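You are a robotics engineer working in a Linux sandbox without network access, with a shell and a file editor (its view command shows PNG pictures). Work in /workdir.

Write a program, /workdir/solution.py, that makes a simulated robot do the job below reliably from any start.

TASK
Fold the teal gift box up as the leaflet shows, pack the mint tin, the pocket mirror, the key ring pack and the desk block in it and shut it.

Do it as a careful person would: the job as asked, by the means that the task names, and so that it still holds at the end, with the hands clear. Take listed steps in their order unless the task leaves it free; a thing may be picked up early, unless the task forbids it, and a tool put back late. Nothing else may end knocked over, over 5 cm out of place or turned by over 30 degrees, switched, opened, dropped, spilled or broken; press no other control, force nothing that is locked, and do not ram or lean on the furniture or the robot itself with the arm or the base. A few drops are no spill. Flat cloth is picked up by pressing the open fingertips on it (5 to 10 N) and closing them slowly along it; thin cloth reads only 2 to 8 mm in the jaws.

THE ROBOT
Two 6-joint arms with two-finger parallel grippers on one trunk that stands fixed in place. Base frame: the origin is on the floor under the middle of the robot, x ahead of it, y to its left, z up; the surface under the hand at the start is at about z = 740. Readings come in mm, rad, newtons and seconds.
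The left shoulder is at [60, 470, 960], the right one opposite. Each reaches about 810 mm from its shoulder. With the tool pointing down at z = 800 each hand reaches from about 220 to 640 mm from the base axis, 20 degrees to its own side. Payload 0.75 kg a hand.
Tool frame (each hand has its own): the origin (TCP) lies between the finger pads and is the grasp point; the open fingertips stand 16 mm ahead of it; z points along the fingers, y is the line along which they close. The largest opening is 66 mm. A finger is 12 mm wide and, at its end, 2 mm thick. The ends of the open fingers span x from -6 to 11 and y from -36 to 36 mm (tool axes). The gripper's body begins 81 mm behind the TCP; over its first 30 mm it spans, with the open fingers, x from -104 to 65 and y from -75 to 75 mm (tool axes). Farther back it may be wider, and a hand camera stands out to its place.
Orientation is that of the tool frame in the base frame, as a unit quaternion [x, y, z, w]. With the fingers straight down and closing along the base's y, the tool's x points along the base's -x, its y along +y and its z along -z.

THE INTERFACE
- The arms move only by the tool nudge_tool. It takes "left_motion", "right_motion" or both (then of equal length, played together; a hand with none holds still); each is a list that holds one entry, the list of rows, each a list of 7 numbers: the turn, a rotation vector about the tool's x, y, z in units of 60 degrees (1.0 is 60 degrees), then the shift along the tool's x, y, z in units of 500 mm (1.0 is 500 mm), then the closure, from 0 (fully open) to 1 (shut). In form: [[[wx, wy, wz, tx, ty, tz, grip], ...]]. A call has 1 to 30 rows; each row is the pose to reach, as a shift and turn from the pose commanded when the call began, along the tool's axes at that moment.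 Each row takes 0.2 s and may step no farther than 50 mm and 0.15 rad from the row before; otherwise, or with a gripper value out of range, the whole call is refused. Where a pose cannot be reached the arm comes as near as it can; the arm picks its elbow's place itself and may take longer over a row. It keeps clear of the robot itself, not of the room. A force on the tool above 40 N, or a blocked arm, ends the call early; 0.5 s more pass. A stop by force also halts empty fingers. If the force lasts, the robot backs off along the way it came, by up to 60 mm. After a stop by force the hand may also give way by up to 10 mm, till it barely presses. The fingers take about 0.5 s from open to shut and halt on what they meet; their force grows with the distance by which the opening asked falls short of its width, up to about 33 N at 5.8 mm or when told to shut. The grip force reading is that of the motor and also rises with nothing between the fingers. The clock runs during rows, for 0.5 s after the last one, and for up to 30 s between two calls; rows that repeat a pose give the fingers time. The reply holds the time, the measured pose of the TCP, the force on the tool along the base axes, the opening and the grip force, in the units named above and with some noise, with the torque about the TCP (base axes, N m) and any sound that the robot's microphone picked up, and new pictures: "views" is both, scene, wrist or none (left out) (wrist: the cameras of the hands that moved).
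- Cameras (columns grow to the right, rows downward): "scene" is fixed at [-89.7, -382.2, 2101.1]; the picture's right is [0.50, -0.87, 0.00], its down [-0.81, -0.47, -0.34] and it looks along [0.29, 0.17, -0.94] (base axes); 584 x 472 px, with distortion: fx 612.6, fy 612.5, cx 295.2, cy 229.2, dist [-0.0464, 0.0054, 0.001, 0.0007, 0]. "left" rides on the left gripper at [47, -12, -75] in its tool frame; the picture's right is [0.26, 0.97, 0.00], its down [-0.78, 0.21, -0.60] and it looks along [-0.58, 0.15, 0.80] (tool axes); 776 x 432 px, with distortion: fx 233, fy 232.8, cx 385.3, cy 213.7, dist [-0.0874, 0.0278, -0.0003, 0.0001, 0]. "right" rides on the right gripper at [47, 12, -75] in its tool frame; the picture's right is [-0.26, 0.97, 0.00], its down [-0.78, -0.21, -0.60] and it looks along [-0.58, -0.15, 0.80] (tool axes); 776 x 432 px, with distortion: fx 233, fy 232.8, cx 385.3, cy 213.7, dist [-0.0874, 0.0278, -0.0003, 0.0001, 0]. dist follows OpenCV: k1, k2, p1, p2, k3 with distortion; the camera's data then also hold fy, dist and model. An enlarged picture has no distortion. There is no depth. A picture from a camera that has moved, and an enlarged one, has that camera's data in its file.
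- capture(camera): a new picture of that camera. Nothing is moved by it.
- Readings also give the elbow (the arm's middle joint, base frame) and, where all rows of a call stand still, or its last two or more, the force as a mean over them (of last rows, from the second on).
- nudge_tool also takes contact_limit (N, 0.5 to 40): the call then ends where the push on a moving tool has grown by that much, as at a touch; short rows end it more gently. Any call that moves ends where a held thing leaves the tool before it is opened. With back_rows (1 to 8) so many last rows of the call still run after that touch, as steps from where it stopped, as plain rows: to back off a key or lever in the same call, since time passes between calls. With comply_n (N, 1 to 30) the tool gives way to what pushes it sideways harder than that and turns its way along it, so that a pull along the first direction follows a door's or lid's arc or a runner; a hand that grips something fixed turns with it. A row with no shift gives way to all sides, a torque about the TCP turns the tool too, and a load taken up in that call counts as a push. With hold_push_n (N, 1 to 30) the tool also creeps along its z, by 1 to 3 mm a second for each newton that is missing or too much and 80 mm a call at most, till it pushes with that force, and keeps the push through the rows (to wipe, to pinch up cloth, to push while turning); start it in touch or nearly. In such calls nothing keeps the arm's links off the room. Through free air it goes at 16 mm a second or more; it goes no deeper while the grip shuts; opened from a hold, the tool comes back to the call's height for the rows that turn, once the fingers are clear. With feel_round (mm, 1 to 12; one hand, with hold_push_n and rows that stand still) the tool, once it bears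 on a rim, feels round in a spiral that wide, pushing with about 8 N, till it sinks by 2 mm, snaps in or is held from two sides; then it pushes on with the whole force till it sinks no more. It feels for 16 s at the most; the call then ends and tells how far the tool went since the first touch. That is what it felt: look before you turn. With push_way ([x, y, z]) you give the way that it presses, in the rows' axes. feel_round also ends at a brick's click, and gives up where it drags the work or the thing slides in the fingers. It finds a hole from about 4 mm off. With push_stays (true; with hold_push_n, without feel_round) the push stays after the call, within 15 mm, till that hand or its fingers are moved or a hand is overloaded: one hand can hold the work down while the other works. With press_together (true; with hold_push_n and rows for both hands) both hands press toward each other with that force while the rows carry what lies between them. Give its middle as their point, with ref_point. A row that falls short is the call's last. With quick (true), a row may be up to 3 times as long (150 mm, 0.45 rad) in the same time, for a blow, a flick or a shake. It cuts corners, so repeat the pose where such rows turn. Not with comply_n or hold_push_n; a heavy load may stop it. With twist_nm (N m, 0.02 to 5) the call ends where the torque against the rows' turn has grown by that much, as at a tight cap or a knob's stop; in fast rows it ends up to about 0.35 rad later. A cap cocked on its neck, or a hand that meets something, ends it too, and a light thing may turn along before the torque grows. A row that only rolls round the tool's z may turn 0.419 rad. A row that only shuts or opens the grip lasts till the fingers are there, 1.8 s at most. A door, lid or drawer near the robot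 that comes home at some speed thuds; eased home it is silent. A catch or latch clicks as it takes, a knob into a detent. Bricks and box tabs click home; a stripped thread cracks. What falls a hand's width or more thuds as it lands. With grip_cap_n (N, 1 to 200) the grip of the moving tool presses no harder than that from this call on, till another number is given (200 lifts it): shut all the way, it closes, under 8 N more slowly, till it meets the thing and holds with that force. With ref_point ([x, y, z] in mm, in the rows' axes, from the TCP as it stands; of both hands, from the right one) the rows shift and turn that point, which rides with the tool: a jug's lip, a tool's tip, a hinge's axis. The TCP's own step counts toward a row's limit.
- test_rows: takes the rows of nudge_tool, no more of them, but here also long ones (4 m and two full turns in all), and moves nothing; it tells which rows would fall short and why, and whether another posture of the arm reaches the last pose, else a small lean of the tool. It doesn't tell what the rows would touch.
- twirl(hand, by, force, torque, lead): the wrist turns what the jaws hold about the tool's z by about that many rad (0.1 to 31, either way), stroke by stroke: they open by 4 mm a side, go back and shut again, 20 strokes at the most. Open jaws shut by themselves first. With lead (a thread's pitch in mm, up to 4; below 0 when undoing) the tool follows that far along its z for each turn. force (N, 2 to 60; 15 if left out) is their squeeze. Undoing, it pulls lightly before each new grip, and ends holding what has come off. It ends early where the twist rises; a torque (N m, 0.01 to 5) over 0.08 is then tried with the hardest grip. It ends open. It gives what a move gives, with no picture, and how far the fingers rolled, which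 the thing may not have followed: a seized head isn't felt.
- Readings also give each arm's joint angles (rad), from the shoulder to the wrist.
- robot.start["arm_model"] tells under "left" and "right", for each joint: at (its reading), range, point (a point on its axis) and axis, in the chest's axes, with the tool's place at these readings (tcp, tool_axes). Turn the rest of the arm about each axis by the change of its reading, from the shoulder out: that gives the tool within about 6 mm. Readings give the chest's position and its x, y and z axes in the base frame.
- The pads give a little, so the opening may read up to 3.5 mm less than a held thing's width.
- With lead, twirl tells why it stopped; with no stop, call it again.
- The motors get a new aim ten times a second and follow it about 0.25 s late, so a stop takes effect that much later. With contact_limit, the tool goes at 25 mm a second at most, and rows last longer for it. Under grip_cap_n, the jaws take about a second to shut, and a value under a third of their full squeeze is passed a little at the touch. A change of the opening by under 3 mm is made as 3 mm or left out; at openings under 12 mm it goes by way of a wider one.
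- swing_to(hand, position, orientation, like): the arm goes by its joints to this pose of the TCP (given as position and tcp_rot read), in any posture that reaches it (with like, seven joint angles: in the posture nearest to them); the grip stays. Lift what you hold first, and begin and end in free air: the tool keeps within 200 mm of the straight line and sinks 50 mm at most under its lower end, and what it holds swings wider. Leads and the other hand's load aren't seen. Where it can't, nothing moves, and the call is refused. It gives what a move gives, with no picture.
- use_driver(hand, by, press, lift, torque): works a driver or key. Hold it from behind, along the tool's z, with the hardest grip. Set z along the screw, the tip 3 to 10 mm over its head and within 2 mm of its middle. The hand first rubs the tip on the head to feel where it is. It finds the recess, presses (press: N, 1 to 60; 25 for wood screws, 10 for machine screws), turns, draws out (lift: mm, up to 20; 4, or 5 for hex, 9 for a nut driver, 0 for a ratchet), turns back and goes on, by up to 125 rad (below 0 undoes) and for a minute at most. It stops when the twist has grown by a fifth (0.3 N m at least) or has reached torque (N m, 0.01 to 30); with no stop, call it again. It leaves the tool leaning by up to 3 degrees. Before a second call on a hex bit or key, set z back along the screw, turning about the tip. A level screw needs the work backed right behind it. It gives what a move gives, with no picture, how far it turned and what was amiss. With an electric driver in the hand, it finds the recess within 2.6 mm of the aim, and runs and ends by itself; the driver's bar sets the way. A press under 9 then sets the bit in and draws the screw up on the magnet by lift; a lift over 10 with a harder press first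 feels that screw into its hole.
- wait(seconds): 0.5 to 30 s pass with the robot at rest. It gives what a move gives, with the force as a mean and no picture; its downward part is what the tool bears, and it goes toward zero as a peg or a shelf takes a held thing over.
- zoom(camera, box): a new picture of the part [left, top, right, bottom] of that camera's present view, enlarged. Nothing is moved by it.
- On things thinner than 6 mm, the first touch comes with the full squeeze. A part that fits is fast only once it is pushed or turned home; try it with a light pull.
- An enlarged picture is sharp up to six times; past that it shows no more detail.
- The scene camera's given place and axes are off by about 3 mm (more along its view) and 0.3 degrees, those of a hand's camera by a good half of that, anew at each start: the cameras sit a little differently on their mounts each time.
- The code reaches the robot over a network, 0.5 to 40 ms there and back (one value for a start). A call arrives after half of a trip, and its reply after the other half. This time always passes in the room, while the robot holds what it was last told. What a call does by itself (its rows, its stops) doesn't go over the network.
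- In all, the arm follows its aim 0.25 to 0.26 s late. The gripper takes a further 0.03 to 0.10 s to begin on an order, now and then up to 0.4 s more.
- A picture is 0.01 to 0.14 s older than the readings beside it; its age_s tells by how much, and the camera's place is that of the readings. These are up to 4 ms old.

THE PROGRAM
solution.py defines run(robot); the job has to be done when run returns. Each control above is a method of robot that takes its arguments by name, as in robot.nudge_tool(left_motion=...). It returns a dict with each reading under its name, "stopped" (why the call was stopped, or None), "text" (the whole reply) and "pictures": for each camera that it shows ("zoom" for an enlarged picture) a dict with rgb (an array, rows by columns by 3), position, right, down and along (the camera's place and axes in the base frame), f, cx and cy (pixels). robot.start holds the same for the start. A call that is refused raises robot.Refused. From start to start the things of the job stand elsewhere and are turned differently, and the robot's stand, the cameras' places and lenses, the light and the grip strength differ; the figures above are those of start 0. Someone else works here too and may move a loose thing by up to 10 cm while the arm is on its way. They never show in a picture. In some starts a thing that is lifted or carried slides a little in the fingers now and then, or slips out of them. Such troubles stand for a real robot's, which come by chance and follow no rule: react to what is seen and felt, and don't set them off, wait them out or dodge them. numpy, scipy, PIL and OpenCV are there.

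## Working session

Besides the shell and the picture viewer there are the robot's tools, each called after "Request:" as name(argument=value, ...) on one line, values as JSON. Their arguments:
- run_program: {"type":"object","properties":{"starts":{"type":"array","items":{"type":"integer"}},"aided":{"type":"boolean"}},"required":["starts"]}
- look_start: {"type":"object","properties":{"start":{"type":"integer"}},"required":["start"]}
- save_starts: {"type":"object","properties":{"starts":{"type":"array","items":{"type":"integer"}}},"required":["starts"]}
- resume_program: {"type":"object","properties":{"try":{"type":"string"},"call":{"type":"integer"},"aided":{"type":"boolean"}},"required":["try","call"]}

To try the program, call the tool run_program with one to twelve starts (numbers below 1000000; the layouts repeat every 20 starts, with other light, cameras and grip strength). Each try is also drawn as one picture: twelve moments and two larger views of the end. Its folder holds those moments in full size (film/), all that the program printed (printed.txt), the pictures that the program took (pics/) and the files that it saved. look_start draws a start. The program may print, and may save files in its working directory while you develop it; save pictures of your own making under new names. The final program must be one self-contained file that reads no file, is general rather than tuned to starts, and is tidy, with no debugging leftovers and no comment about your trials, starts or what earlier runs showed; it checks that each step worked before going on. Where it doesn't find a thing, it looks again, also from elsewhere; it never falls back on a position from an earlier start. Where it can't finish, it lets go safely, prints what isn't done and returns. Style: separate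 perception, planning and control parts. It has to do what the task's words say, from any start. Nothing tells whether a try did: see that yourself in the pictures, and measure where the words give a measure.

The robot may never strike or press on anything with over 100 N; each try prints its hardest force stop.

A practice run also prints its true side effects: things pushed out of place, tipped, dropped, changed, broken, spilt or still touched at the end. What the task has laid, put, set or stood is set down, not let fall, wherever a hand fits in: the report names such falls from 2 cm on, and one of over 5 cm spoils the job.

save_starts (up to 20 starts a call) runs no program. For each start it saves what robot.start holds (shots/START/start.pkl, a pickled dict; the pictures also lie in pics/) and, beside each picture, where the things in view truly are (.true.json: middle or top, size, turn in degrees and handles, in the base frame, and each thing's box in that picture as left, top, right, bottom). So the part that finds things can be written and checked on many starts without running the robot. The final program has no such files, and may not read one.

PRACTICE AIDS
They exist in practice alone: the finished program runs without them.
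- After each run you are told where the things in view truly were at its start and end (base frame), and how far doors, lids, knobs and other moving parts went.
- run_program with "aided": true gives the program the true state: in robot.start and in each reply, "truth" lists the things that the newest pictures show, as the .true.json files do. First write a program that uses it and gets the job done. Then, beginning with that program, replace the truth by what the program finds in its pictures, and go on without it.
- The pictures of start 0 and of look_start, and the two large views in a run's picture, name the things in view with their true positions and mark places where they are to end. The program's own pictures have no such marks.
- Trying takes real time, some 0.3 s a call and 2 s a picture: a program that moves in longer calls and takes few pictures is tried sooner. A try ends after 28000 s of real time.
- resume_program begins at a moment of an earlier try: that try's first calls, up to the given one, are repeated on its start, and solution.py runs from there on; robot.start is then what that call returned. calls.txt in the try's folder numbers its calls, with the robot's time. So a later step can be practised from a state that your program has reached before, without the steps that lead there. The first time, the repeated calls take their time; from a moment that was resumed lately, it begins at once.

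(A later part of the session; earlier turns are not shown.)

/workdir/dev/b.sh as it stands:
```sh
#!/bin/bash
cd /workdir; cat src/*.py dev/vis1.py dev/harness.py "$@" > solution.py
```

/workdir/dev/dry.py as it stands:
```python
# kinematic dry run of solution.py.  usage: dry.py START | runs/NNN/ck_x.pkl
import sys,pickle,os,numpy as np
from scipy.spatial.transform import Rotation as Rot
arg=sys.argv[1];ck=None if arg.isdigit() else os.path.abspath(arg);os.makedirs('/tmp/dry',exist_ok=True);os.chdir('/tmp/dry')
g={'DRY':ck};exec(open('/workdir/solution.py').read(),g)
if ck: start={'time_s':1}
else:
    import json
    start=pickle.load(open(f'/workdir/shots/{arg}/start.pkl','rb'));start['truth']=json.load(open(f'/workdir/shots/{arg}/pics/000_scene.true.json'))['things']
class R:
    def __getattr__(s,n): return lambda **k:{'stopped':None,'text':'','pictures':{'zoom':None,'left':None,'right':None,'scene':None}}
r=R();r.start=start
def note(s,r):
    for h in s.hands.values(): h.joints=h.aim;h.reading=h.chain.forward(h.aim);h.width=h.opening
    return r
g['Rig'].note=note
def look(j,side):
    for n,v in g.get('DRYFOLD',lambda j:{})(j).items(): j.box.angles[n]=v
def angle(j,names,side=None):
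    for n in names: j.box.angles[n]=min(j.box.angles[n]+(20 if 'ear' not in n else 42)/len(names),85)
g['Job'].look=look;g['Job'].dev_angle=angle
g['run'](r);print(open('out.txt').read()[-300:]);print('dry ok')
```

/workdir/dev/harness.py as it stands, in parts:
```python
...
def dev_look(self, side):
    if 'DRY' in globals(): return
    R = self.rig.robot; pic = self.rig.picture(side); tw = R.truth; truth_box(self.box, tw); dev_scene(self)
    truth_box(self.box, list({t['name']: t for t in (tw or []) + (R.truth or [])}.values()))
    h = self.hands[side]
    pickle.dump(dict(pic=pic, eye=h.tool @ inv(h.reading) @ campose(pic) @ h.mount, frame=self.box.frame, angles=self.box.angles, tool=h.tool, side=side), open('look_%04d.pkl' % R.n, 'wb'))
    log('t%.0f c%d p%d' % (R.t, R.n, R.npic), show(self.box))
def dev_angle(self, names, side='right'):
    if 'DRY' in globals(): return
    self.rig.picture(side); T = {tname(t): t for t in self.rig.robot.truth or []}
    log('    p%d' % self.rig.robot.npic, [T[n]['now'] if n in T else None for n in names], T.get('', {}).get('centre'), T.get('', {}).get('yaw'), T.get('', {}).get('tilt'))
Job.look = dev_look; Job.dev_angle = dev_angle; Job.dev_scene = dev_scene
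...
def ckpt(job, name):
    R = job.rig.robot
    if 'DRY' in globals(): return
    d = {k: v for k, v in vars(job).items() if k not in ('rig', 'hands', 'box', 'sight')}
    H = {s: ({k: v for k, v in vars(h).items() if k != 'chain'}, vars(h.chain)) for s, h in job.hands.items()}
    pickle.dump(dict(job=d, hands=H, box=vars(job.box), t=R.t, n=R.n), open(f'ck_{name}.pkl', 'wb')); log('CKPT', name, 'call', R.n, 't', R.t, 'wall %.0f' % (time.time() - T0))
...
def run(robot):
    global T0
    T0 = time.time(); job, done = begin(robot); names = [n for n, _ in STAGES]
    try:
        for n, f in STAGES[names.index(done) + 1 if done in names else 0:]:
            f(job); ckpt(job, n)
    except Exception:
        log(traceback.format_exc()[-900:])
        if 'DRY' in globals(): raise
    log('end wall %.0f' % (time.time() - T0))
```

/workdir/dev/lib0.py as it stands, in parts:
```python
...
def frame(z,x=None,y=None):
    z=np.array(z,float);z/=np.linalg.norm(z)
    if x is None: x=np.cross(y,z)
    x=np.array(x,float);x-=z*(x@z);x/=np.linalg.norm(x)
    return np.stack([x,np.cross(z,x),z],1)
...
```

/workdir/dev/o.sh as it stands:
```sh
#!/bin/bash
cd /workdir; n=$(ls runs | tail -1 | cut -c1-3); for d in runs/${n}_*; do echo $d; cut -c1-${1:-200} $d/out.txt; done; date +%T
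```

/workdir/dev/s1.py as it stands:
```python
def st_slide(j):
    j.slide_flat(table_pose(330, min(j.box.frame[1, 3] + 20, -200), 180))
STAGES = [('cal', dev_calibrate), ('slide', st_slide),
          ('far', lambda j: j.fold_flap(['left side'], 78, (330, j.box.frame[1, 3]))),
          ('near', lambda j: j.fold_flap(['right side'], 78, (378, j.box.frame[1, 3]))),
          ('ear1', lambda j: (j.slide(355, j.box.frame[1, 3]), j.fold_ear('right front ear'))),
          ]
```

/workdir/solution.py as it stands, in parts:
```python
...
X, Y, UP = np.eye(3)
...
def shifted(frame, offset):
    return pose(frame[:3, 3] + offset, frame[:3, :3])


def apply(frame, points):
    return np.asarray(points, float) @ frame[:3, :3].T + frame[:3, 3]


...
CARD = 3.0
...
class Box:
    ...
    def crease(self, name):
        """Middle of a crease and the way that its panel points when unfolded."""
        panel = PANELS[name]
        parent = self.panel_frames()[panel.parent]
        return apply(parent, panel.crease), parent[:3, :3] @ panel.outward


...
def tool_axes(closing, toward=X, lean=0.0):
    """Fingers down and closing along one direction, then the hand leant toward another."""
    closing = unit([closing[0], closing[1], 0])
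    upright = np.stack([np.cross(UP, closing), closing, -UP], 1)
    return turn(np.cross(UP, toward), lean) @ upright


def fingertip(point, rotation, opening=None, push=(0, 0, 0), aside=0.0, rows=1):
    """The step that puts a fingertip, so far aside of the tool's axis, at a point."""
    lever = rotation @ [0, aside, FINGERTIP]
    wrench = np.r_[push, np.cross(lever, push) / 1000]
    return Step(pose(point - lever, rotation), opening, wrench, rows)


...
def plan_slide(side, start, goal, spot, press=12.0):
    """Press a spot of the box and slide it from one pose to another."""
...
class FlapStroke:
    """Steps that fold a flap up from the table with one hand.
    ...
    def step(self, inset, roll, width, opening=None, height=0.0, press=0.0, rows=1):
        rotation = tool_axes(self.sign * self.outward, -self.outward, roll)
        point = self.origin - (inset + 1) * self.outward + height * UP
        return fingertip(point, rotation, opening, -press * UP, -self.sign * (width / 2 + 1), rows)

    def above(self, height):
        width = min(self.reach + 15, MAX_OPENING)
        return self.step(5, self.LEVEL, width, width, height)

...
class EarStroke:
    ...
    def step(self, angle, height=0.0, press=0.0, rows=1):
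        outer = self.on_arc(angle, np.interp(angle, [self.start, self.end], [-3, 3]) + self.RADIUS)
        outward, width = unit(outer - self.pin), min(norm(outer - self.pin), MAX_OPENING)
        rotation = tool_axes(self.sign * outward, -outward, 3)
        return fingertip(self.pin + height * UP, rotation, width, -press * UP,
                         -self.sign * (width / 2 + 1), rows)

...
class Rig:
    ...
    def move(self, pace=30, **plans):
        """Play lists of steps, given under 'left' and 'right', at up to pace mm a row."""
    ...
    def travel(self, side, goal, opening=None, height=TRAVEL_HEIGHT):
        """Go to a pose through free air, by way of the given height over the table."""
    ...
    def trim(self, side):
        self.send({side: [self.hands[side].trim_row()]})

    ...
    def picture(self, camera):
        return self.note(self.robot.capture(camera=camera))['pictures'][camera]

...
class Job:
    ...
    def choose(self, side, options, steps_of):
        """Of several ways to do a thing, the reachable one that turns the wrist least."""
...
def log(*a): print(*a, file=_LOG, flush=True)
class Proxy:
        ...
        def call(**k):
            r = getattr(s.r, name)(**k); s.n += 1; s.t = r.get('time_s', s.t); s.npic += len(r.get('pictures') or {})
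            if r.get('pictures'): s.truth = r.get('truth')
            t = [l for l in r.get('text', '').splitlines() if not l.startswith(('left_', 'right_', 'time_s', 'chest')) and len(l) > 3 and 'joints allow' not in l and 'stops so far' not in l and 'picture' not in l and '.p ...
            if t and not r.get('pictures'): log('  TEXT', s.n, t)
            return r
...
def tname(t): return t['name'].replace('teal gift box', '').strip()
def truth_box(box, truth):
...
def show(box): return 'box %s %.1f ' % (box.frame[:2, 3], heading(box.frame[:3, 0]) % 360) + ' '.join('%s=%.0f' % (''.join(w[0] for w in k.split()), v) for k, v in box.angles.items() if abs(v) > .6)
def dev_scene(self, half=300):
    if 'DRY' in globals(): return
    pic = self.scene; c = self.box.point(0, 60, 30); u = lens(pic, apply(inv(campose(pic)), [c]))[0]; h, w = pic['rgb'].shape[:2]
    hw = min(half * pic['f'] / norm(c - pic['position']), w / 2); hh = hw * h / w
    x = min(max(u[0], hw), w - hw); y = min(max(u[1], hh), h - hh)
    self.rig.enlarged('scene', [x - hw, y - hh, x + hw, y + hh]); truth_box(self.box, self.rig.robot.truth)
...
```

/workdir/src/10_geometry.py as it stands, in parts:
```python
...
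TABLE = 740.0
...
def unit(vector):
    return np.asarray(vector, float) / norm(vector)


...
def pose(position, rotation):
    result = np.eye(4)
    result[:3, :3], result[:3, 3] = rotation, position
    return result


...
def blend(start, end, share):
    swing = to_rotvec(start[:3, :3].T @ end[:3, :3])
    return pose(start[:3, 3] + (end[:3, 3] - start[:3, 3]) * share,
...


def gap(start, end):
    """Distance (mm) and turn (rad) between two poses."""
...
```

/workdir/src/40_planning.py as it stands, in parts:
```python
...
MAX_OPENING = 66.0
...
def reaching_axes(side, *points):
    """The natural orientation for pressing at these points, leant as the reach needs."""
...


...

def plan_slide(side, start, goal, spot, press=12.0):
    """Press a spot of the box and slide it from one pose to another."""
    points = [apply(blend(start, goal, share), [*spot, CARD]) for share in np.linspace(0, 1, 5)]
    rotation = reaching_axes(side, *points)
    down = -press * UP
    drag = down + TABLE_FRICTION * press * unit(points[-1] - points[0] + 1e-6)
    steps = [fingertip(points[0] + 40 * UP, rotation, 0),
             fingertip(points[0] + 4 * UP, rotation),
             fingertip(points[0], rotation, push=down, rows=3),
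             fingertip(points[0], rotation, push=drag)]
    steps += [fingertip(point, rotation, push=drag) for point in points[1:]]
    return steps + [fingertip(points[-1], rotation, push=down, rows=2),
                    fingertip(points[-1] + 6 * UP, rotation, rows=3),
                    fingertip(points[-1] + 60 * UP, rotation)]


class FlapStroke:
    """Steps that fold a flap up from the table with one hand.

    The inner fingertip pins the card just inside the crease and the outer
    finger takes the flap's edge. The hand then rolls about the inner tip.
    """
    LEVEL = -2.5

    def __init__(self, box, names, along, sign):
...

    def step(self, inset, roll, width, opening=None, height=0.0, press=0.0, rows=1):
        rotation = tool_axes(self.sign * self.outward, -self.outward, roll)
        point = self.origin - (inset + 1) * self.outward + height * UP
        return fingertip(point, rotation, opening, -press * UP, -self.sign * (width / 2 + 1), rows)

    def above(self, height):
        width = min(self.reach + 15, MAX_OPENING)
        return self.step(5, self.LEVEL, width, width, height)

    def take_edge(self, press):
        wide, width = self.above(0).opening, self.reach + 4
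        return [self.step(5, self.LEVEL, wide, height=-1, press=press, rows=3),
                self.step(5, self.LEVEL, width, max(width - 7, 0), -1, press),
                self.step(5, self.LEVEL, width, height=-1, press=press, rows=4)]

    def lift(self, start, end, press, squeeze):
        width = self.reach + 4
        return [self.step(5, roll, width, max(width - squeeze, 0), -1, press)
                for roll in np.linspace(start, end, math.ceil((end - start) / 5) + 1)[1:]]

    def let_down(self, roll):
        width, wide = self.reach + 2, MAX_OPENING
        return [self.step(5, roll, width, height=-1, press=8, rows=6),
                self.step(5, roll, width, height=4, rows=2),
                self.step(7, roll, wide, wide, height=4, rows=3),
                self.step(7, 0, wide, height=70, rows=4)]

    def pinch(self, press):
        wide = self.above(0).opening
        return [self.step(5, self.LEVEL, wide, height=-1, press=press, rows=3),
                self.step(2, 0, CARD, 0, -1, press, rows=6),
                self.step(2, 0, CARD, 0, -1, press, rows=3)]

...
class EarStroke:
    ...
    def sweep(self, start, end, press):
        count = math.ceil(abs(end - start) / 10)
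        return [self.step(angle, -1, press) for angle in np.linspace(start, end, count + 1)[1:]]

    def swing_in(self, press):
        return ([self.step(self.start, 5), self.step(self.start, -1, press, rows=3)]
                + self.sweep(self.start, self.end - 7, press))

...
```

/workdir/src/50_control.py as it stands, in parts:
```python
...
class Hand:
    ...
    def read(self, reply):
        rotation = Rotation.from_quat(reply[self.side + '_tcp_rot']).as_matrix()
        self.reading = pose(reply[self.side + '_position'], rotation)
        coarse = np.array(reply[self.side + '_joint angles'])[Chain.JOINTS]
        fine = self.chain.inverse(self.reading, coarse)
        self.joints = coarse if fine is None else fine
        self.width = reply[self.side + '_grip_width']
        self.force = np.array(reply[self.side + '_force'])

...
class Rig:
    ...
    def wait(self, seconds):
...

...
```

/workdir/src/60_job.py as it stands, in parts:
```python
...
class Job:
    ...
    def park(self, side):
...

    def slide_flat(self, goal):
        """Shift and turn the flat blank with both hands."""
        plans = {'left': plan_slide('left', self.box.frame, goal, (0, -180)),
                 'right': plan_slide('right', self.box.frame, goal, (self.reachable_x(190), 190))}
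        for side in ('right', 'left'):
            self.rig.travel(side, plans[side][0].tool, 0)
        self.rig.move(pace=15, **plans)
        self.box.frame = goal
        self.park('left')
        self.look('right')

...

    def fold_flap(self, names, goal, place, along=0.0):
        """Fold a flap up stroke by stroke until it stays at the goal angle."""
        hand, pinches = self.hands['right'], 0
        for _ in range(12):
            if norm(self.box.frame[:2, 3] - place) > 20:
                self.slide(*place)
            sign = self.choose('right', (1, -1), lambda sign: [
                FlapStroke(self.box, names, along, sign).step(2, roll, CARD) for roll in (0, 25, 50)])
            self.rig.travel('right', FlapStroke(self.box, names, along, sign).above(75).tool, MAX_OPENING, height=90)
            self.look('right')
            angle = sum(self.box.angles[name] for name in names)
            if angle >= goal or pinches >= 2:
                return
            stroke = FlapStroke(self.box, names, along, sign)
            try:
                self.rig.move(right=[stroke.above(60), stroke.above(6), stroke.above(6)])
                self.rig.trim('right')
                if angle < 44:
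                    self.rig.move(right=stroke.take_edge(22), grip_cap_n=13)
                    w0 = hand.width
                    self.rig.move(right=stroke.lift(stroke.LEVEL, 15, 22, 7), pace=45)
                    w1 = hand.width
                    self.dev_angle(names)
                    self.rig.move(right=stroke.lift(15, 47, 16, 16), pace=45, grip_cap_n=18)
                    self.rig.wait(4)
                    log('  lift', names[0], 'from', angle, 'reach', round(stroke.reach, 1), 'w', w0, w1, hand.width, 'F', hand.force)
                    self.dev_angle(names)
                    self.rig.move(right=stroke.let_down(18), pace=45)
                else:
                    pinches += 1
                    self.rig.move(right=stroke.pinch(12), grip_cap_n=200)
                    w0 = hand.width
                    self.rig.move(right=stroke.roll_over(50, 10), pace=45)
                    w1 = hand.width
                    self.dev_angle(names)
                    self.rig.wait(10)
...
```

View /workdir/pics/m.png

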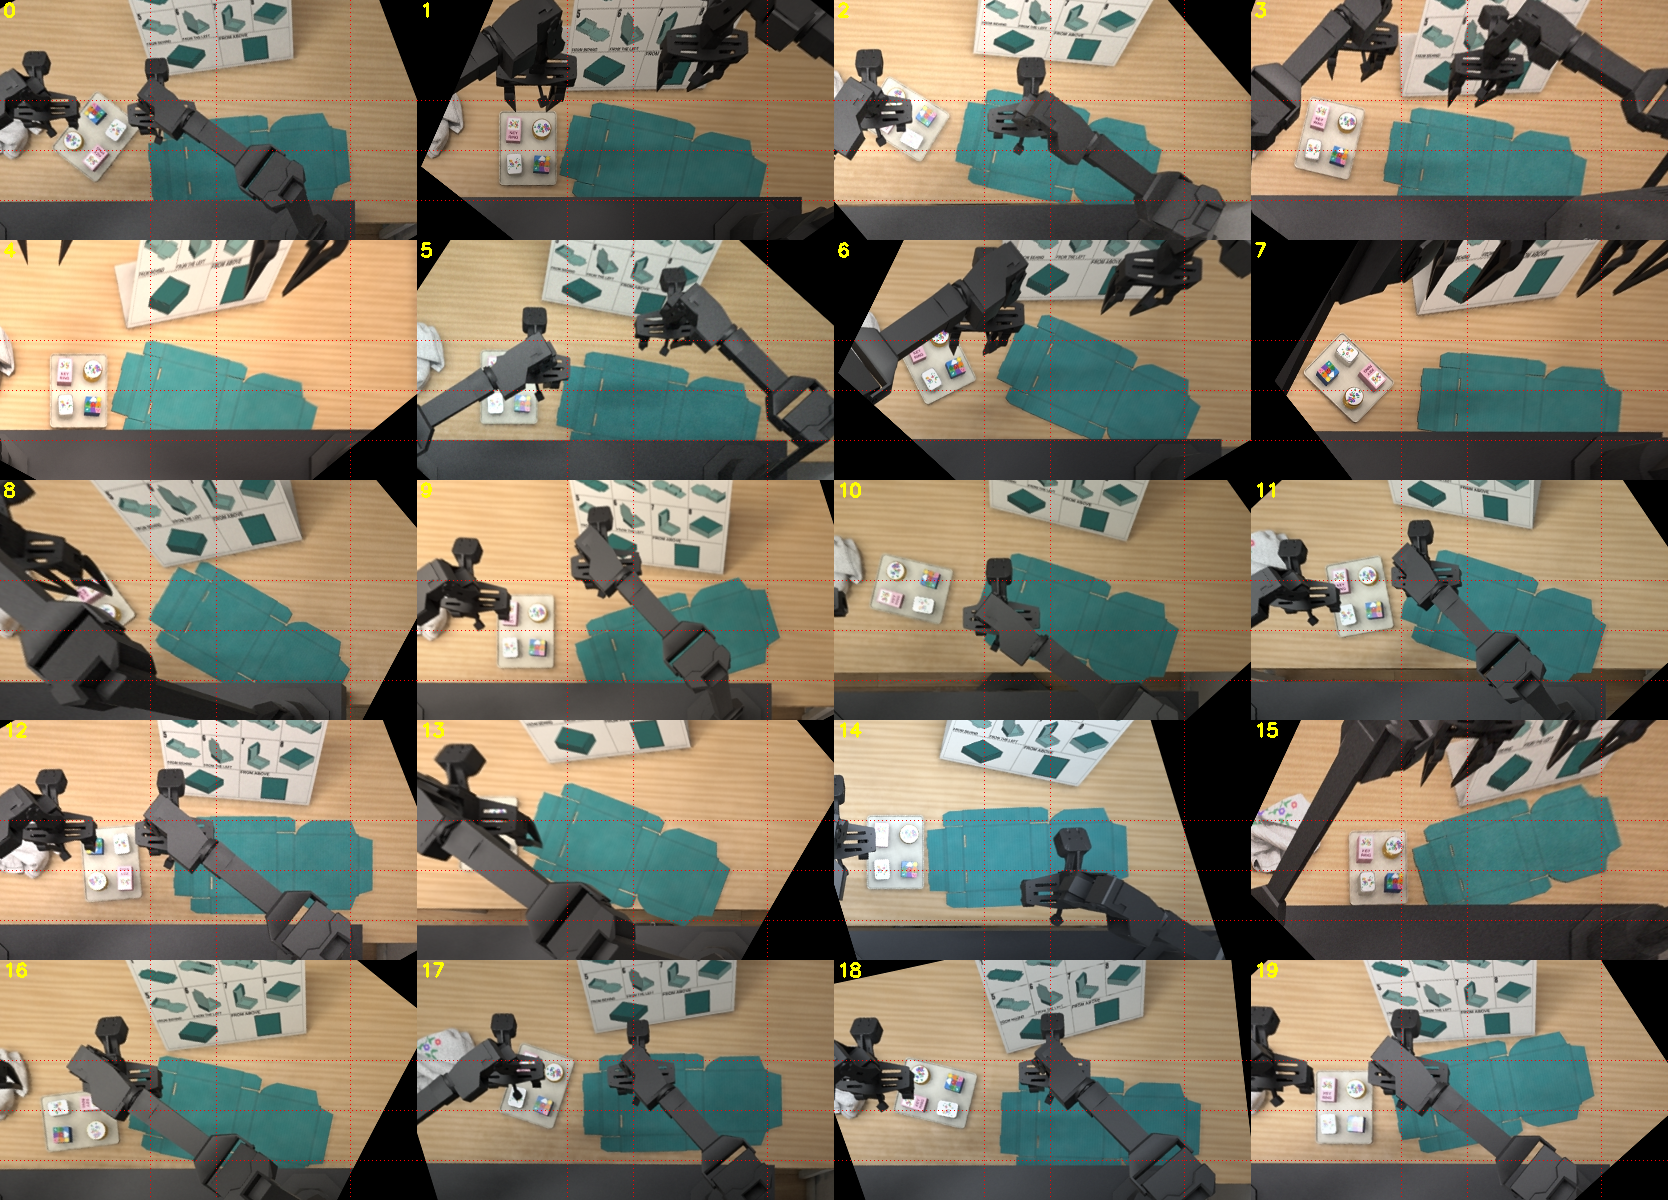

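```bash
cd /workdir
cat > dev/s2.py <<'E'
def tips(j, st, tag):
    h = j.hands['right']; T = h.tool; w = h.width
    a, b = [apply(T, [0, s * st.sign * w / 2, 16]) - st.origin for s in (-1, 1)]
    log('   %-6s w %.1f inner u %.1f z %.1f outer u %.1f z %.1f F' % (tag, w, a @ st.outward, a[2], b @ st.outward, b[2]), h.force)
def trial(j, name, S, N, drag, disp, r0, inset=5, sq=9):
    rig = j.rig; st = FlapStroke(j.box, [name], 0, j.sign); w = st.reach + inset - 1; wide = min(66, w + 8)
    def P(roll, width, op=None, h=-1, n=N, dr=0, d=0, rows=1):
        rot = tool_axes(st.sign * st.outward, -st.outward, roll)
        return fingertip(st.origin - (inset + 1 + d) * st.outward + h * UP, rot, op, -n * UP - dr * st.outward, -st.sign * (width / 2 + 1), rows)
    log('trial', name, 'S', S, 'N', N, 'drag', drag, 'disp', disp, 'r0', r0)
    rig.move(right=[P(r0, wide, wide, 12, 0), P(r0, wide, wide, 5, 0, rows=3)], grip_cap_n=S); rig.trim('right'); tips(j, st, 'hover')
    rig.move(right=[P(r0, wide, rows=3)]); tips(j, st, 'press')
    rig.move(right=[P(r0, w, w - sq, dr=drag), P(r0, w, dr=drag, d=disp / 2, rows=4)]); tips(j, st, 'close')
    rig.move(right=[P(r, w, dr=drag, d=disp / 2 * (1 + (i + 1) / 3)) for i, r in enumerate((0, 3, 6))]); tips(j, st, 'roll')
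    if 'DRY' not in globals():
        rig.picture('right'); T = {tname(t): t for t in rig.robot.truth}; truth_box(j.box, rig.robot.truth)
        log('   ANGLE', T[name]['now'], 'box moved', ((j.box.crease(name)[0] - st.origin) @ st.outward).round(1))
    rig.move(right=[P(0, w, d=disp, rows=2), P(0, w, h=4, n=0, d=disp, rows=2), P(0, wide, wide, h=12, n=0, d=disp, rows=2)])
def st_try(j):
    j.sign = j.choose('right', (1, -1), lambda sign: [FlapStroke(j.box, ['left side'], 0, sign).step(2, roll, CARD) for roll in (0, 25, 50)])
    j.rig.travel('right', FlapStroke(j.box, ['left side'], 0, j.sign).above(40).tool, 66)
    for a in ((13, 22, 0, 0, -2.5), (13, 22, 6, 0, -2.5), (13, 22, 6, 4, -2.5), (18, 22, 6, 4, -2.5), (18, 22, 6, 4, -3.5), (13, 22, 6, 4, -3.5), (18, 22, 9, 4, -2.5), (12, 15, 6, 4, -3)):
        trial(j, 'left side', *a)
def st_drag(j):
    h = j.hands['right']
    for dx, N in ((30, 12), (-30, 12), (30, 7)):
        goal = shifted(j.box.frame, [dx, 0, 0]); S = plan_slide('right', j.box.frame, goal, (0, 0), N); log('slide', dx, N, show(j.box))
        j.rig.travel('right', S[0].tool, 0, height=0)
        for part in (S[:3], S[3:8], S[8:]):
            j.rig.move(pace=20, right=part); log('  tip', apply(h.tool, [0, 0, 16]), 'aim', apply(h.aimed_tool, [0, 0, 16]), h.force)
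        j.dev_scene(); log(show(j.box))
STAGES = [('cal', dev_calibrate), ('slide', None), ('try', st_try), ('drag', st_drag)]
E
dev/b.sh dev/s2.py; python3 dev/dry.py runs/025_start10/ck_slide.pkl | tail -3
```

```text
end wall 0

dry ok
```

Request:
resume_program(try="025_start10", call=32, aided=true)

```text
start 10: the program ran to its end; ended at 145 s after 72 calls; force stops 0; side effects: none; picture: runs/026_start10/film.png
truly, at the start (base frame, mm): teal gift box middle [406.0, -191.0, 741.0], turned 162.0 degrees; mint tin middle [429.0, 176.0, 752.0], turned -10.0 degrees; teal gift box inside top [405.0, -192.0, 743.0], turned 162.0 degrees; pocket mirror middle [531.0, 258.0, 752.0], turned 7.0 degrees; key ring pack middle [451.0, 276.0, 752.0], turned -16.0 degrees; desk block middle [507.0, 157.0, 752.0], turned -17.0 degrees; teal gift box right side middle [290.0, -153.0, 741.0], turned to 0.0 degrees (shut 90.0, open 0.0); teal gift box right front ear middle [329.0, -32.0, 741.0], turned to -0.0 degrees (shut 90.0, open 0.0); teal gift box front wall middle [445.0, -70.0, 741.0], turned to -0.0 degrees (shut 90.0, open 0.0); teal gift box wall top middle [454.0, -43.0, 741.0], turned to -0.0 degrees (shut 90.0, open 0.0); order tray middle [480.0, 217.0, 744.0], turned -13.0 degrees; teal gift box inner wall middle [462.0, -17.0, 741.0], turned to 0.0 degrees (shut 90.0, open 0.0); teal gift box right back ear middle [251.0, -273.0, 741.0], turned to 0.0 degrees (shut 90.0, open 0.0); teal gift box back wall middle [366.0, -311.0, 741.0], turned to -0.0 degrees (shut 90.0, open 0.0); white printed t-shirt middle [536.0, 465.0, 764.0], its own corners (two of the hem, then the upper outer ends) [[529.0, 495.0, 741.0], [517.0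, 473.0, 741.0], [560.0, 416.0, 741.0], [456.0, 481.0, 747.0]], the middle of its top edge [597.0, 466.0, 750.0], 23% lying open; teal gift box left side middle [521.0, -228.0, 741.0], turned to 0.0 degrees (shut 90.0, open 0.0)
truly, at the end (base frame, mm): teal gift box middle [321.0, -183.0, 742.0], turned 171.0 degrees; mint tin middle [429.0, 176.0, 752.0], turned -10.0 degrees; teal gift box inside top [321.0, -184.0, 743.0], turned 171.0 degrees; pocket mirror middle [531.0, 258.0, 752.0], turned 7.0 degrees; key ring pack middle [451.0, 276.0, 752.0], turned -16.0 degrees; desk block middle [507.0, 157.0, 752.0], turned -17.0 degrees; teal gift box left side middle [441.0, -201.0, 742.0], turned to 0.1 degrees (shut 90.0, open 0.0); teal gift box back wall middle [302.0, -308.0, 741.0], turned to -0.0 degrees (shut 90.0, open 0.0); teal gift box right side middle [201.0, -164.0, 742.0], turned to 0.0 degrees (shut 90.0, open 0.0); teal gift box front wall middle [340.0, -57.0, 742.0], turned to 0.0 degrees (shut 90.0, open 0.0); teal gift box wall top middle [344.0, -29.0, 742.0], turned to -0.0 degrees (shut 90.0, open 0.0); teal gift box left back ear middle [422.0, -326.0, 742.0], turned to 0.0 degrees (shut 90.0, open 0.0); teal gift box right back ear middle [182.0, -289.0, 742.0], turned to 0.0 degrees (shut 90.0, open 0.0); teal gift box left front ear middle [460.0, -75.0, 742.0], turned to 0.0 degrees (shut 90.0, open 0.0); teal gift box right front ear middle [220.0, -38.0, 742.0], turned to 0.0 degrees (shut 90.0, open 0.0); teal gift box inner wall middle [349.0, -2.0, 742.0], turned to 0.0 degrees (shut 90.0, open 0.0)
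truly, parts that move: teal gift box right side turns from 90 (shut) to 0 (open) degrees: 0 at the start, 0 to 0 on the way, 0 at the end; teal gift box right front ear turns from 90 (shut) to 0 (open) degrees: -0 at the start, -0 to -0 on the way, 0 at the end; teal gift box front wall turns from 90 (shut) to 0 (open) degrees: -0 at the start, -0 to 0.2 on the way, 0 at the end; teal gift box wall top turns from 90 (shut) to 0 (open) degrees: -0 at the start, -0 to -0 on the way, -0 at the end; teal gift box inner wall turns from 90 (shut) to 0 (open) degrees: 0 at the start, 0 to 0 on the way, 0 at the end; teal gift box right back ear turns from 90 (shut) to 0 (open) degrees: 0 at the start, 0 to 0 on the way, 0 at the end; teal gift box back wall turns from 90 (shut) to 0 (open) degrees: -0 at the start, -0 to -0 on the way, -0 at the end; teal gift box left side turns from 90 (shut) to 0 (open) degrees: 0 at the start, 0 to 10.8 on the way, 0.1 at the end
```

```bash
/workdir/dev/o.sh
```

```text
runs/026_start10
resumed /workdir/runs/025_start10/ck_slide.pkl
trial left side S 13 N 22 drag 0 disp 0 r0 -2.5
   hover  w 62.1 inner u -5.5 z 4.9 outer u 56.6 z 2.3 F [1.3 0.1 1.3]
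   press  w 62.1 inner u -7.5 z 0.9 outer u 54.6 z -1.9 F [-2.9 -1.8 24.2]
   close  w 57.6 inner u -7.2 z 1.0 outer u 50.4 z -1.0 F [ 3.3  1.2 13.6]
   roll   w 57.3 inner u -7.4 z 1.1 outer u 49.6 z 7.2 F [ 4.4  1.5 15.2]
   ANGLE 10.6 box moved 0.2
trial left side S 13 N 22 drag 6 disp 0 r0 -2.5
   hover  w 62.1 inner u -6.8 z 5.3 outer u 55.2 z 2.5 F [-3.6 -1.3  1.7]
   press  w 62.4 inner u -7.0 z 1.0 outer u 55.3 z -1.8 F [-0.2  1.6 29.5]
   close  w 53.1 inner u -7.6 z 1.0 outer u 45.5 z -1.4 F [ 7.5  1.1 15.8]
   roll   w 52.8 inner u -7.6 z 1.1 outer u 45.0 z 6.5 F [ 7.  -0.3 17.1]
   ANGLE 10.8 box moved -4.5
trial left side S 13 N 22 drag 6 disp 4 r0 -2.5
   hover  w 60.9 inner u -6.4 z 3.5 outer u 54.5 z 0.7 F [-3.2 -0.4  1.1]
   press  w 61.2 inner u -7.0 z 0.8 outer u 54.1 z -2.0 F [ 1.2  0.9 27.1]
   close  w 52.8 inner u -8.0 z 1.0 outer u 44.8 z -1.4 F [ 8.4  1.4 15.6]
   roll   w 51.0 inner u -8.7 z 1.2 outer u 42.0 z 6.3 F [ 9.4  1.7 15.4]
   ANGLE 10.3 box moved -7.3
trial left side S 18 N 22 drag 6 disp 4 r0 -2.5
   hover  w 61.2 inner u -7.4 z 3.7 outer u 53.7 z 0.5 F [-3.7 -2.4  1.5]
   press  w 61.5 inner u -7.0 z 1.0 outer u 54.5 z -1.9 F [ 1.3  0.5 28.5]
   close  w 47.4 inner u -5.4 z 1.1 outer u 41.9 z -1.0 F [ 6.4 -1.  14.7]
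   roll   w 46.8 inner u -8.2 z 1.1 outer u 38.4 z 5.5 F [ 7.5  1.  16.2]
   ANGLE 9.3 box moved -10.8
trial left side S 18 N 22 drag 6 disp 4 r0 -3.5
   hover  w 60.9 inner u -5.4 z 3.4 outer u 55.4 z -0.4 F [-2.  -1.6  0.5]
   press  w 60.0 inner u -3.9 z 0.8 outer u 56.0 z -2.3 F [-3.6 -4.1 31.7]
   close  w 45.9 inner u -3.8 z 0.9 outer u 42.1 z -1.8 F [ 6.5 -0.9 15.5]
   roll   w 45.6 inner u -5.2 z 1.4 outer u 40.1 z 6.0 F [ 9.   1.6 17.1]
   ANGLE 10.1 box moved -9.2
trial left side S 13 N 22 drag 6 disp 4 r0 -3.5
   hover  w 61.2 inner u -5.7 z 4.8 outer u 55.4 z 1.1 F [ 2.3  1.8 -3. ]
   press  w 60.0 inner u -5.8 z 1.0 outer u 54.1 z -2.3 F [-6.3 -1.3 31. ]
   close  w 50.1 inner u -4.9 z 1.2 outer u 45.2 z -1.7 F [ 7.4 -0.1 16. ]
   roll   w 47.4 inner u -6.9 z 0.9 outer u 40.3 z 5.7 F [ 8.2 -0.5 16.4]
   ANGLE 9.8 box moved -9.4
trial left side S 18 N 22 drag 9 disp 4 r0 -2.5
   hover  w 60.6 inner u -5.3 z 4.2 outer u 55.2 z 1.5 F [ 0.5  0.7 -2.3]
   press  w 60.9 inner u -5.9 z 1.0 outer u 55.0 z -1.7 F [ 1.  -0.7 28.2]
   close  w 48.3 inner u -7.5 z 0.8 outer u 40.8 z -1.3 F [ 9.  -0.5 16.3]
   roll   w 46.2 inner u -8.7 z 1.3 outer u 37.3 z 5.8 F [ 7.9  0.8 16.7]
   ANGLE 9.2 box moved -12.4
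trial left side S 12 N 15 drag 6 disp 4 r0 -3
   hover  w 60.9 inner u -3.4 z 5.0 outer u 57.5 z 2.3 F [ 2.1  0.6 -2. ]
   press  w 60.6 inner u -5.3 z 0.8 outer u 55.2 z -2.2 F [-4.5 -1.6 21.5]
   close  w 51.3 inner u -6.9 z 0.9 outer u 44.3 z -1.7 F [ 6.6 -0.5 12.2]
   roll   w 44.7 inner u -9.4 z 0.6 outer u 35.1 z 5.3 F [ 4.3  0.3 13.2]
   ANGLE 0.5 box moved -11.5
CKPT try call 89 t 122.9 wall 153
slide 30 12 box [ 293.5 -192.4] 171.8 
  tip [ 290.2 -195.   743.7] aim [ 293.5 -192.4  743. ] [-2.1 -4.  23.8]
  tip [ 316.6 -191.   743.6] aim [ 323.5 -192.4  743. ] [-7.7 -2.1 16.4]
  tip [ 320.1 -189.7  803.6] aim [ 323.5 -192.4  803. ] [ 0.2  0.  -2.4]
box [ 320.  -188.5] 170.9 
slide -30 12 box [ 320.  -188.5] 170.9 
  tip [ 316.4 -191.   743.5] aim [ 320.  -188.5  743. ] [-1.1 -2.5 21.8]
  tip [ 289.2 -191.7  743.7] aim [ 290.  -188.5  743. ] [4.9 0.7 5.2]
  tip [ 290.8 -189.6  804.3] aim [ 290.  -188.5  803. ] [-0.1 -0.5 -2.9]
box [ 296.5 -188.3] 172.5 
slide 30 7 box [ 296.5 -188.3] 172.5 
  tip [ 294.7 -191.   743.6] aim [ 296.5 -188.3  743. ] [-1.7 -1.5 16.4]
  tip [ 320.  -185.3  743.6] aim [ 326.5 -188.3  743. ] [-7.3 -3.1 14.6]
  tip [ 322.7 -188.   803.3] aim [ 326.5 -188.3  803. ] [ 0.3 -0.3 -2.9]
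box [ 321.1 -182.5] 171.3 
CKPT drag call 104 t 144.6 wall 199
end wall 199
10:01:39
```

```bash
cd /workdir
python3 - <<'E'
import re
p='/workdir/src/40_planning.py';s=open(p).read()
a=s.index("    def step(self, inset, roll, width, opening=None");b=s.index("    def let_down")
s=s[:a]+'''    def step(self, inset, roll, width, opening=None, height=0.0, press=0.0, rows=1):
        rotation = tool_axes(self.sign * self.outward, -self.outward, roll)
        point = self.origin - (inset + 1) * self.outward + height * UP
        push = -press * (UP + 0.1 * self.outward)
        return fingertip(point, rotation, opening, push, -self.sign * (width / 2 + 1), rows)

    def above(self, height):
        width = min(self.reach + 13, MAX_OPENING)
        return self.step(5, self.LEVEL, width, width, height)

    def take_edge(self, press):
        wide, width = self.above(0).opening, self.reach + 4
        return [self.step(5, self.LEVEL, wide, press=press, rows=3),
                self.step(5, self.LEVEL, width, max(width - 10, 0), press=press),
                self.step(5, self.LEVEL, width, press=press, rows=4)]

    def lift(self, start, end, press, per_row):
        """Roll on; past the first few degrees the inner tip seats itself in the crease."""
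        steps = []
        for roll in np.linspace(start, end, math.ceil((end - start) / per_row) + 1)[1:]:
            inset, squeeze = np.interp(roll, [6, 12], [5, 1]), 10 if roll <= 6 else 18
            steps.append(self.step(inset, roll, self.reach + inset - 1,
                                   max(self.reach + 4 - squeeze, 0), press=press))
        return steps

'''+s[b:]
s=s.replace('''        width, wide = self.reach + 2, MAX_OPENING
        return [self.step(5, roll, width, height=-1, press=8, rows=6),
                self.step(5, roll, width, height=4, rows=2),
                self.step(7, roll, wide, wide, height=4, rows=3),
                self.step(7, 0, wide, height=70, rows=4)]''','''        width, wide = self.reach, min(self.reach + 14, MAX_OPENING)
        return [self.step(1, roll, width, press=8, rows=6),
                self.step(1, roll, width, height=5, rows=2),
                self.step(6, roll, wide, wide, height=6, rows=2),
                self.step(6, 0, wide, height=75, rows=4)]''')
s=s.replace("height=-1, press=press","press=press").replace("CARD, 0, -1, press, rows","CARD, 0, press=press, rows").replace("self.step(angle, -1, press)","self.step(angle, 0, press)").replace("self.step(self.start, -1, press","self.step(self.start, 0, press")
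open(p,'w').write(s)
p='/workdir/src/60_job.py';s=open(p).read()
a=s.index("                    self.rig.move(right=stroke.take_edge(22)");b=s.index("                    self.rig.move(right=stroke.let_down")
s=s[:a]+'''                    self.rig.move(right=stroke.take_edge(press), grip_cap_n=0.6 * press)
                    W = [hand.width]
                    for start, end, per_row, squeeze in ((stroke.LEVEL, 6, 3, 0.6), (6, 16, 2.5, 0.85),
                                                         (16, 47, 4, 1.15)):
                        self.rig.move(right=stroke.lift(start, end, press, per_row), pace=45,
                                      grip_cap_n=squeeze * press)
                        W.append(hand.width)
                        if angle < 20 and hand.width < stroke.reach - 11:
                            break
                    else:
                        self.rig.wait(3)
                    log('  lift', names[0], 'from', angle, 'reach', round(stroke.reach, 1), 'w', W, 'F', hand.force)
                    self.dev_angle(names)
'''+s[b:].replace("stroke.let_down(18)","stroke.let_down(min(end, 18))")
s=s.replace("        hand, pinches = self.hands['right'], 0\n","        hand, pinches, press = self.hands['right'], 0, 21\n").replace("for _ in range(12):","for _ in range(8):")
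a=s.index("    def slide_flat");b=s.index("    def fold_flap")
s=s[:a]+'''    def drag(self, goal, spots):
        """Press spots of the box with one or both hands and slide it to a pose."""
        plans = {side: Slide(side, self.box.frame, goal, spot) for side, spot in spots.items()}
        for side, plan in plans.items():
            self.rig.travel(side, plan.above().tool, 0)
        self.rig.move(**{side: plan.touch() for side, plan in plans.items()})
        before = {side: self.hands[side].tool for side in plans}
        self.rig.move(pace=18, **{side: plan.draw() for side, plan in plans.items()})
        for side, plan in plans.items():
            plan.make_up((self.hands[side].tool - before[side])[:3, 3])
        self.rig.move(pace=18, **{side: plan.finish() for side, plan in plans.items()})
        self.box.frame = goal

    def slide_flat(self, goal):
        """Shift and turn the flat blank with both hands."""
        far = float(np.clip(self.box.point(0, 170)[0] - 390, -75, 75))
        self.drag(goal, {'right': (far, 170), 'left': (0, -180)})
        self.park('left')
        self.look('right')

    def slide(self, x, y):
        """Shift the box by pressing on its base."""
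        goal = pose([x, y, TABLE], self.box.frame[:3, :3])
        if gap(self.box.frame, goal)[0] > 12:
            self.drag(goal, {'right': (-20, -20)})

'''+s[b:]
open(p,'w').write(s)
p='/workdir/src/40_planning.py';s=open(p).read()
a=s.index("def plan_slide");b=s.index("class FlapStroke")
s=s[:a]+'''class Slide:
    """Steps that press a spot of the box and slide it from one pose to another."""
    PRESS = 9.0

    def __init__(self, side, start, goal, spot):
        self.path = [apply(blend(start, goal, share), [*spot, CARD]) for share in (0, 0.3, 0.6, 1)]
        self.rotation = reaching_axes(side, *self.path)
        self.down = -self.PRESS * UP
        self.pull = self.down + 0.4 * self.PRESS * unit(self.path[-1] - self.path[0] + 1e-6)
        self.end = self.path[-1]

    def above(self):
        return fingertip(self.path[0] + 75 * UP, self.rotation, 0)

    def touch(self):
        return [fingertip(self.path[0] + 4 * UP, self.rotation),
                fingertip(self.path[0], self.rotation, push=self.down, rows=3)]

    def draw(self):
        return [fingertip(point, self.rotation, push=self.pull) for point in self.path + [self.end]]

    def make_up(self, moved):
        """Aim past the end by as much as the hand has trailed."""
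        self.end = self.end + (self.path[-1] - self.path[0] - moved) * [1, 1, 0]

    def finish(self):
        return [fingertip(self.end, self.rotation, push=self.pull, rows=3),
                fingertip(self.end + 8 * UP, self.rotation, rows=2),
                fingertip(self.end + 75 * UP, self.rotation)]


'''+s[b:]
open(p,'w').write(s)
p='/workdir/dev/harness.py';s=open(p).read()
s=s.replace("truth_box(self.box, tw); dev_scene(self)\n    truth_box(self.box, list({t['name']: t for t in (tw or []) + (R.truth or [])}.values()))","truth_box(self.box, tw)")
s=s.replace("            f(job); ckpt(job, n)","            f(job)\n            if n != 'cal': job.dev_scene(); log(show(job.box))\n            ckpt(job, n)").replace("log('    p%d' % self.rig.robot.npic,","log('    c%d' % self.rig.robot.n,").replace("log('t%.0f c%d p%d' % (R.t, R.n, R.npic)","log('t%.0f c%d' % (R.t, R.n)")
open(p,'w').write(s)
E
dev/b.sh dev/s1.py; python3 dev/dry.py runs/025_start10/ck_cal.pkl | tail -3
```

```text
end wall 2

dry ok
```

Request:
resume_program(try="025_start10", call=26, aided=true)

```text
start 10: the program ran to its end; ended at 153 s after 84 calls; force stops 0; side effects: none; picture: runs/027_start10/film.png
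truly, at the start (base frame, mm): teal gift box middle [406.0, -191.0, 741.0], turned 162.0 degrees; mint tin middle [429.0, 176.0, 752.0], turned -10.0 degrees; teal gift box inside top [405.0, -192.0, 743.0], turned 162.0 degrees; pocket mirror middle [531.0, 258.0, 752.0], turned 7.0 degrees; key ring pack middle [451.0, 276.0, 752.0], turned -16.0 degrees; desk block middle [507.0, 157.0, 752.0], turned -17.0 degrees; teal gift box right side middle [290.0, -153.0, 741.0], turned to 0.0 degrees (shut 90.0, open 0.0); teal gift box right front ear middle [329.0, -32.0, 741.0], turned to -0.0 degrees (shut 90.0, open 0.0); teal gift box front wall middle [445.0, -70.0, 741.0], turned to -0.0 degrees (shut 90.0, open 0.0); teal gift box wall top middle [454.0, -43.0, 741.0], turned to -0.0 degrees (shut 90.0, open 0.0); order tray middle [480.0, 217.0, 744.0], turned -13.0 degrees; teal gift box inner wall middle [462.0, -17.0, 741.0], turned to 0.0 degrees (shut 90.0, open 0.0); teal gift box right back ear middle [251.0, -273.0, 741.0], turned to 0.0 degrees (shut 90.0, open 0.0); teal gift box back wall middle [366.0, -311.0, 741.0], turned to -0.0 degrees (shut 90.0, open 0.0); white printed t-shirt middle [536.0, 465.0, 764.0], its own corners (two of the hem, then the upper outer ends) [[529.0, 495.0, 741.0], [517.0, 473.0, 741.0], [560.0, 416.0, 741.0], [456.0, 481.0, 747.0]], the middle of its top edge [597.0, 466.0, 750.0], 23% lying open; teal gift box left side middle [521.0, -228.0, 741.0], turned to 0.0 degrees (shut 90.0, open 0.0)
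truly, at the end (base frame, mm): teal gift box middle [351.0, -182.0, 742.0], turned 172.0 degrees; mint tin middle [429.0, 176.0, 752.0], turned -10.0 degrees; teal gift box inside top [351.0, -184.0, 743.0], turned 172.0 degrees; pocket mirror middle [531.0, 258.0, 752.0], turned 7.0 degrees; key ring pack middle [451.0, 276.0, 752.0], turned -16.0 degrees; desk block middle [507.0, 157.0, 752.0], turned -17.0 degrees; teal gift box left side middle [472.0, -198.0, 742.0], turned to 0.0 degrees (shut 90.0, open 0.0); teal gift box left back ear middle [454.0, -323.0, 742.0], turned to 0.0 degrees (shut 90.0, open 0.0); teal gift box left front ear middle [489.0, -72.0, 742.0], turned to 0.0 degrees (shut 90.0, open 0.0); teal gift box back wall middle [334.0, -307.0, 742.0], turned to 0.0 degrees (shut 90.0, open 0.0); teal gift box front wall middle [368.0, -56.0, 742.0], turned to 0.1 degrees (shut 90.0, open 0.0); teal gift box wall top middle [372.0, -28.0, 742.0], turned to -0.1 degrees (shut 90.0, open 0.0); teal gift box inner wall middle [376.0, -1.0, 742.0], turned to 0.0 degrees (shut 90.0, open 0.0); teal gift box right side middle [230.0, -165.0, 742.0], turned to 0.0 degrees (shut 90.0, open 0.0); teal gift box left lid wing middle [428.0, -446.0, 742.0], turned to 0.1 degrees (shut 90.0, open 0.0); teal gift box right back ear middle [213.0, -290.0, 742.0], turned to 0.0 degrees (shut 90.0, open 0.0)
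truly, parts that move: teal gift box right side turns from 90 (shut) to 0 (open) degrees: 0 at the start, 0 to 0 on the way, 0 at the end; teal gift box right front ear turns from 90 (shut) to 0 (open) degrees: -0 at the start, -0 to -0 on the way, 0 at the end; teal gift box front wall turns from 90 (shut) to 0 (open) degrees: -0 at the start, -0 to 0.2 on the way, 0.1 at the end; teal gift box wall top turns from 90 (shut) to 0 (open) degrees: -0 at the start, -0.1 to -0 on the way, -0.1 at the end; teal gift box inner wall turns from 90 (shut) to 0 (open) degrees: 0 at the start, 0 to 0.1 on the way, 0 at the end; teal gift box right back ear turns from 90 (shut) to 0 (open) degrees: 0 at the start, 0 to 0 on the way, 0 at the end; teal gift box back wall turns from 90 (shut) to 0 (open) degrees: -0 at the start, -0 to -0 on the way, 0 at the end; teal gift box left side turns from 90 (shut) to 0 (open) degrees: 0 at the start, 0 to 10.5 on the way, 0 at the end
```

```bash
/workdir/dev/o.sh
```

```text
runs/027_start10
resumed /workdir/runs/025_start10/ck_cal.pkl
t51 c33 box [ 356.6 -194.3] 171.1 
box [ 356.6 -194.3] 171.1 
CKPT slide call 34 t 51.4 wall 28
t63 c40 box [ 338.1 -194.1] 172.8 
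  lift left side from 0.0 reach 49.7 w [54.3, 54.0, 35.1] F [-1.8  0.4 14.2]
    c46 [0.2] [334.0, -194.0, 741.0] 173.0 0
t75 c49 box [ 335.5 -193.2] 172.6 
  lift left side from 0.2 reach 49.7 w [55.5, 55.2, 36.9] F [-3.7 -2.3 19.2]
    c55 [0.1] [334.0, -193.0, 741.0] 173.0 0
t86 c58 box [ 336.8 -191.3] 172.7 
  lift left side from 0.1 reach 49.7 w [56.1, 55.8, 35.7] F [-2.9  0.3 17.9]
    c64 [0.0] [337.0, -191.0, 741.0] 173.0 0
t98 c67 box [ 339.6 -189.8] 172.5 
  lift left side from 0.0 reach 49.7 w [57.6, 57.3, 35.4] F [-1.1 -0.4 17.1]
    c73 [0.0] [339.0, -190.0, 741.0] 172.0 0
t109 c76 box [ 340.8 -188.3] 172.4 
  lift left side from 0.0 reach 49.7 w [57.6, 57.3, 36.6] F [-1.9 -0.4 16.2]
    c82 [0.0] [340.0, -188.0, 741.0] 172.0 0
t120 c85 box [ 342.5 -187. ] 172.3 
  lift left side from 0.0 reach 49.7 w [56.1, 55.8, 35.1] F [-2.6 -0.6 17.2]
    c91 [0.0] [343.0, -187.0, 741.0] 172.0 0
t132 c94 box [ 344.4 -186.4] 172.2 
  lift left side from 0.0 reach 49.7 w [56.7, 56.4, 36.9] F [-5.6 -3.2 20.1]
    c100 [0.0] [344.0, -186.0, 741.0] 172.0 0
t143 c103 box [ 348.5 -183.3] 172.3 
  lift left side from 0.0 reach 49.7 w [55.8, 55.5, 35.7] F [-2.5 -0.9 18.5]
    c109 [0.0] [349.0, -183.0, 741.0] 172.0 0
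Traceback (most recent call last):
  File "solution.py", line 951, in run
    f(job)
    ~^^^^^
  File "solution.py", line 961, in <lambda>
    ('far', lambda j: j.fold_flap(['left side'], 78, (330, j.box.frame[1, 3]))),
                      ~~~~~~~~~~~^^^^^^^^^^^^^^^^^^^^^^^^^^^^^^^^^^^^^^^^^^^^^
  File "solution.py", line 754, in fold_flap
    raise GiveUp(f'the {names[0]} does not come up')
<run_path>.GiveUp: the left side does not come up

end wall 225
10:08:02
```

```bash
cd /workdir; sed -i "s/        self.force = np.array(reply\[self.side + '_force'\])/        self.force = np.array(reply[self.side + '_force'])\n        self.squeeze = reply[self.side + '_gripper_force']/" src/50_control.py
cat > dev/s2.py <<'E'
def tips(j, st, tag):
    h = j.hands['right']; T = h.tool; w = h.width
    a, b = [apply(T, [0, s * st.sign * w / 2, 16]) - st.origin for s in (-1, 1)]
    log('   %-6s w %.1f S %.1f in %.1f %.1f out %.1f %.1f F' % (tag, w, getattr(h, 'squeeze', 0), a @ st.outward, a[2], b @ st.outward, b[2]), h.force)
def trial(j, name, S, N, inset, sq, drag=2, r0=-2.5, top=20):
    rig = j.rig; st = FlapStroke(j.box, [name], 0, j.sign); w = st.reach + inset - 1; wide = min(66, w + 7); h = j.hands['right']
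    def P(roll, width, op=None, h=0, n=N, dr=drag, rows=1):
        rot = tool_axes(st.sign * st.outward, -st.outward, roll)
        return fingertip(st.origin - (inset + 1) * st.outward + h * UP, rot, op, -n * UP - dr * st.outward * (n > 0), -st.sign * (width / 2 + 1), rows)
    log('trial', name, 'S', S, 'N', N, 'inset', inset, 'sq', sq, 'drag', drag, 'r0', r0)
    rig.move(right=[P(r0, wide, wide, 12, 0), P(r0, wide, wide, 5, 0, rows=3)], grip_cap_n=S); rig.trim('right')
    rig.move(right=[P(r0, wide, rows=3), P(r0, w, w - sq), P(r0, w, rows=4)]); tips(j, st, 'close'); w0 = h.width; r = r0
    try:
        for r in np.arange(5, top + .1, 2.5):
            rig.move(right=[P(r, w, rows=3 if r == 5 else 1)]); tips(j, st, 'r%.0f' % r)
            if h.width < w - sq + 1.7 and getattr(h, 'squeeze', 0) < 6: break
    except Stopped as e: log(e)
    if 'DRY' not in globals():
        rig.picture('right'); T = {tname(t): t for t in rig.robot.truth}; truth_box(j.box, rig.robot.truth)
        log('   ANGLE', T[name]['now'], 'box moved', ((j.box.crease(name)[0] - st.origin) @ st.outward).round(1))
    rig.move(right=[P(2, w, rows=3), P(2, w, h=4, n=0, rows=2), P(0, wide, wide, h=16, n=0, rows=2)])
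    j.look('right')
def st_try(j):
    j.sign = j.choose('right', (1, -1), lambda sign: [FlapStroke(j.box, ['left side'], 0, sign).step(2, roll, CARD) for roll in (0, 25, 50)])
    j.rig.travel('right', FlapStroke(j.box, ['left side'], 0, j.sign).above(40).tool, 66)
    for a in ((13, 21, 5, 9), (16, 21, 5, 7), (200, 21, 9, 6), (16, 27, 5, 9), (19, 27, 8, 8)):
        trial(j, 'left side', *a)
STAGES = [('cal', dev_calibrate), ('slide', None), ('try', st_try)]
E
dev/b.sh dev/s2.py; python3 dev/dry.py runs/027_start10/ck_slide.pkl | tail -3
```

```text
end wall 0

dry ok
```

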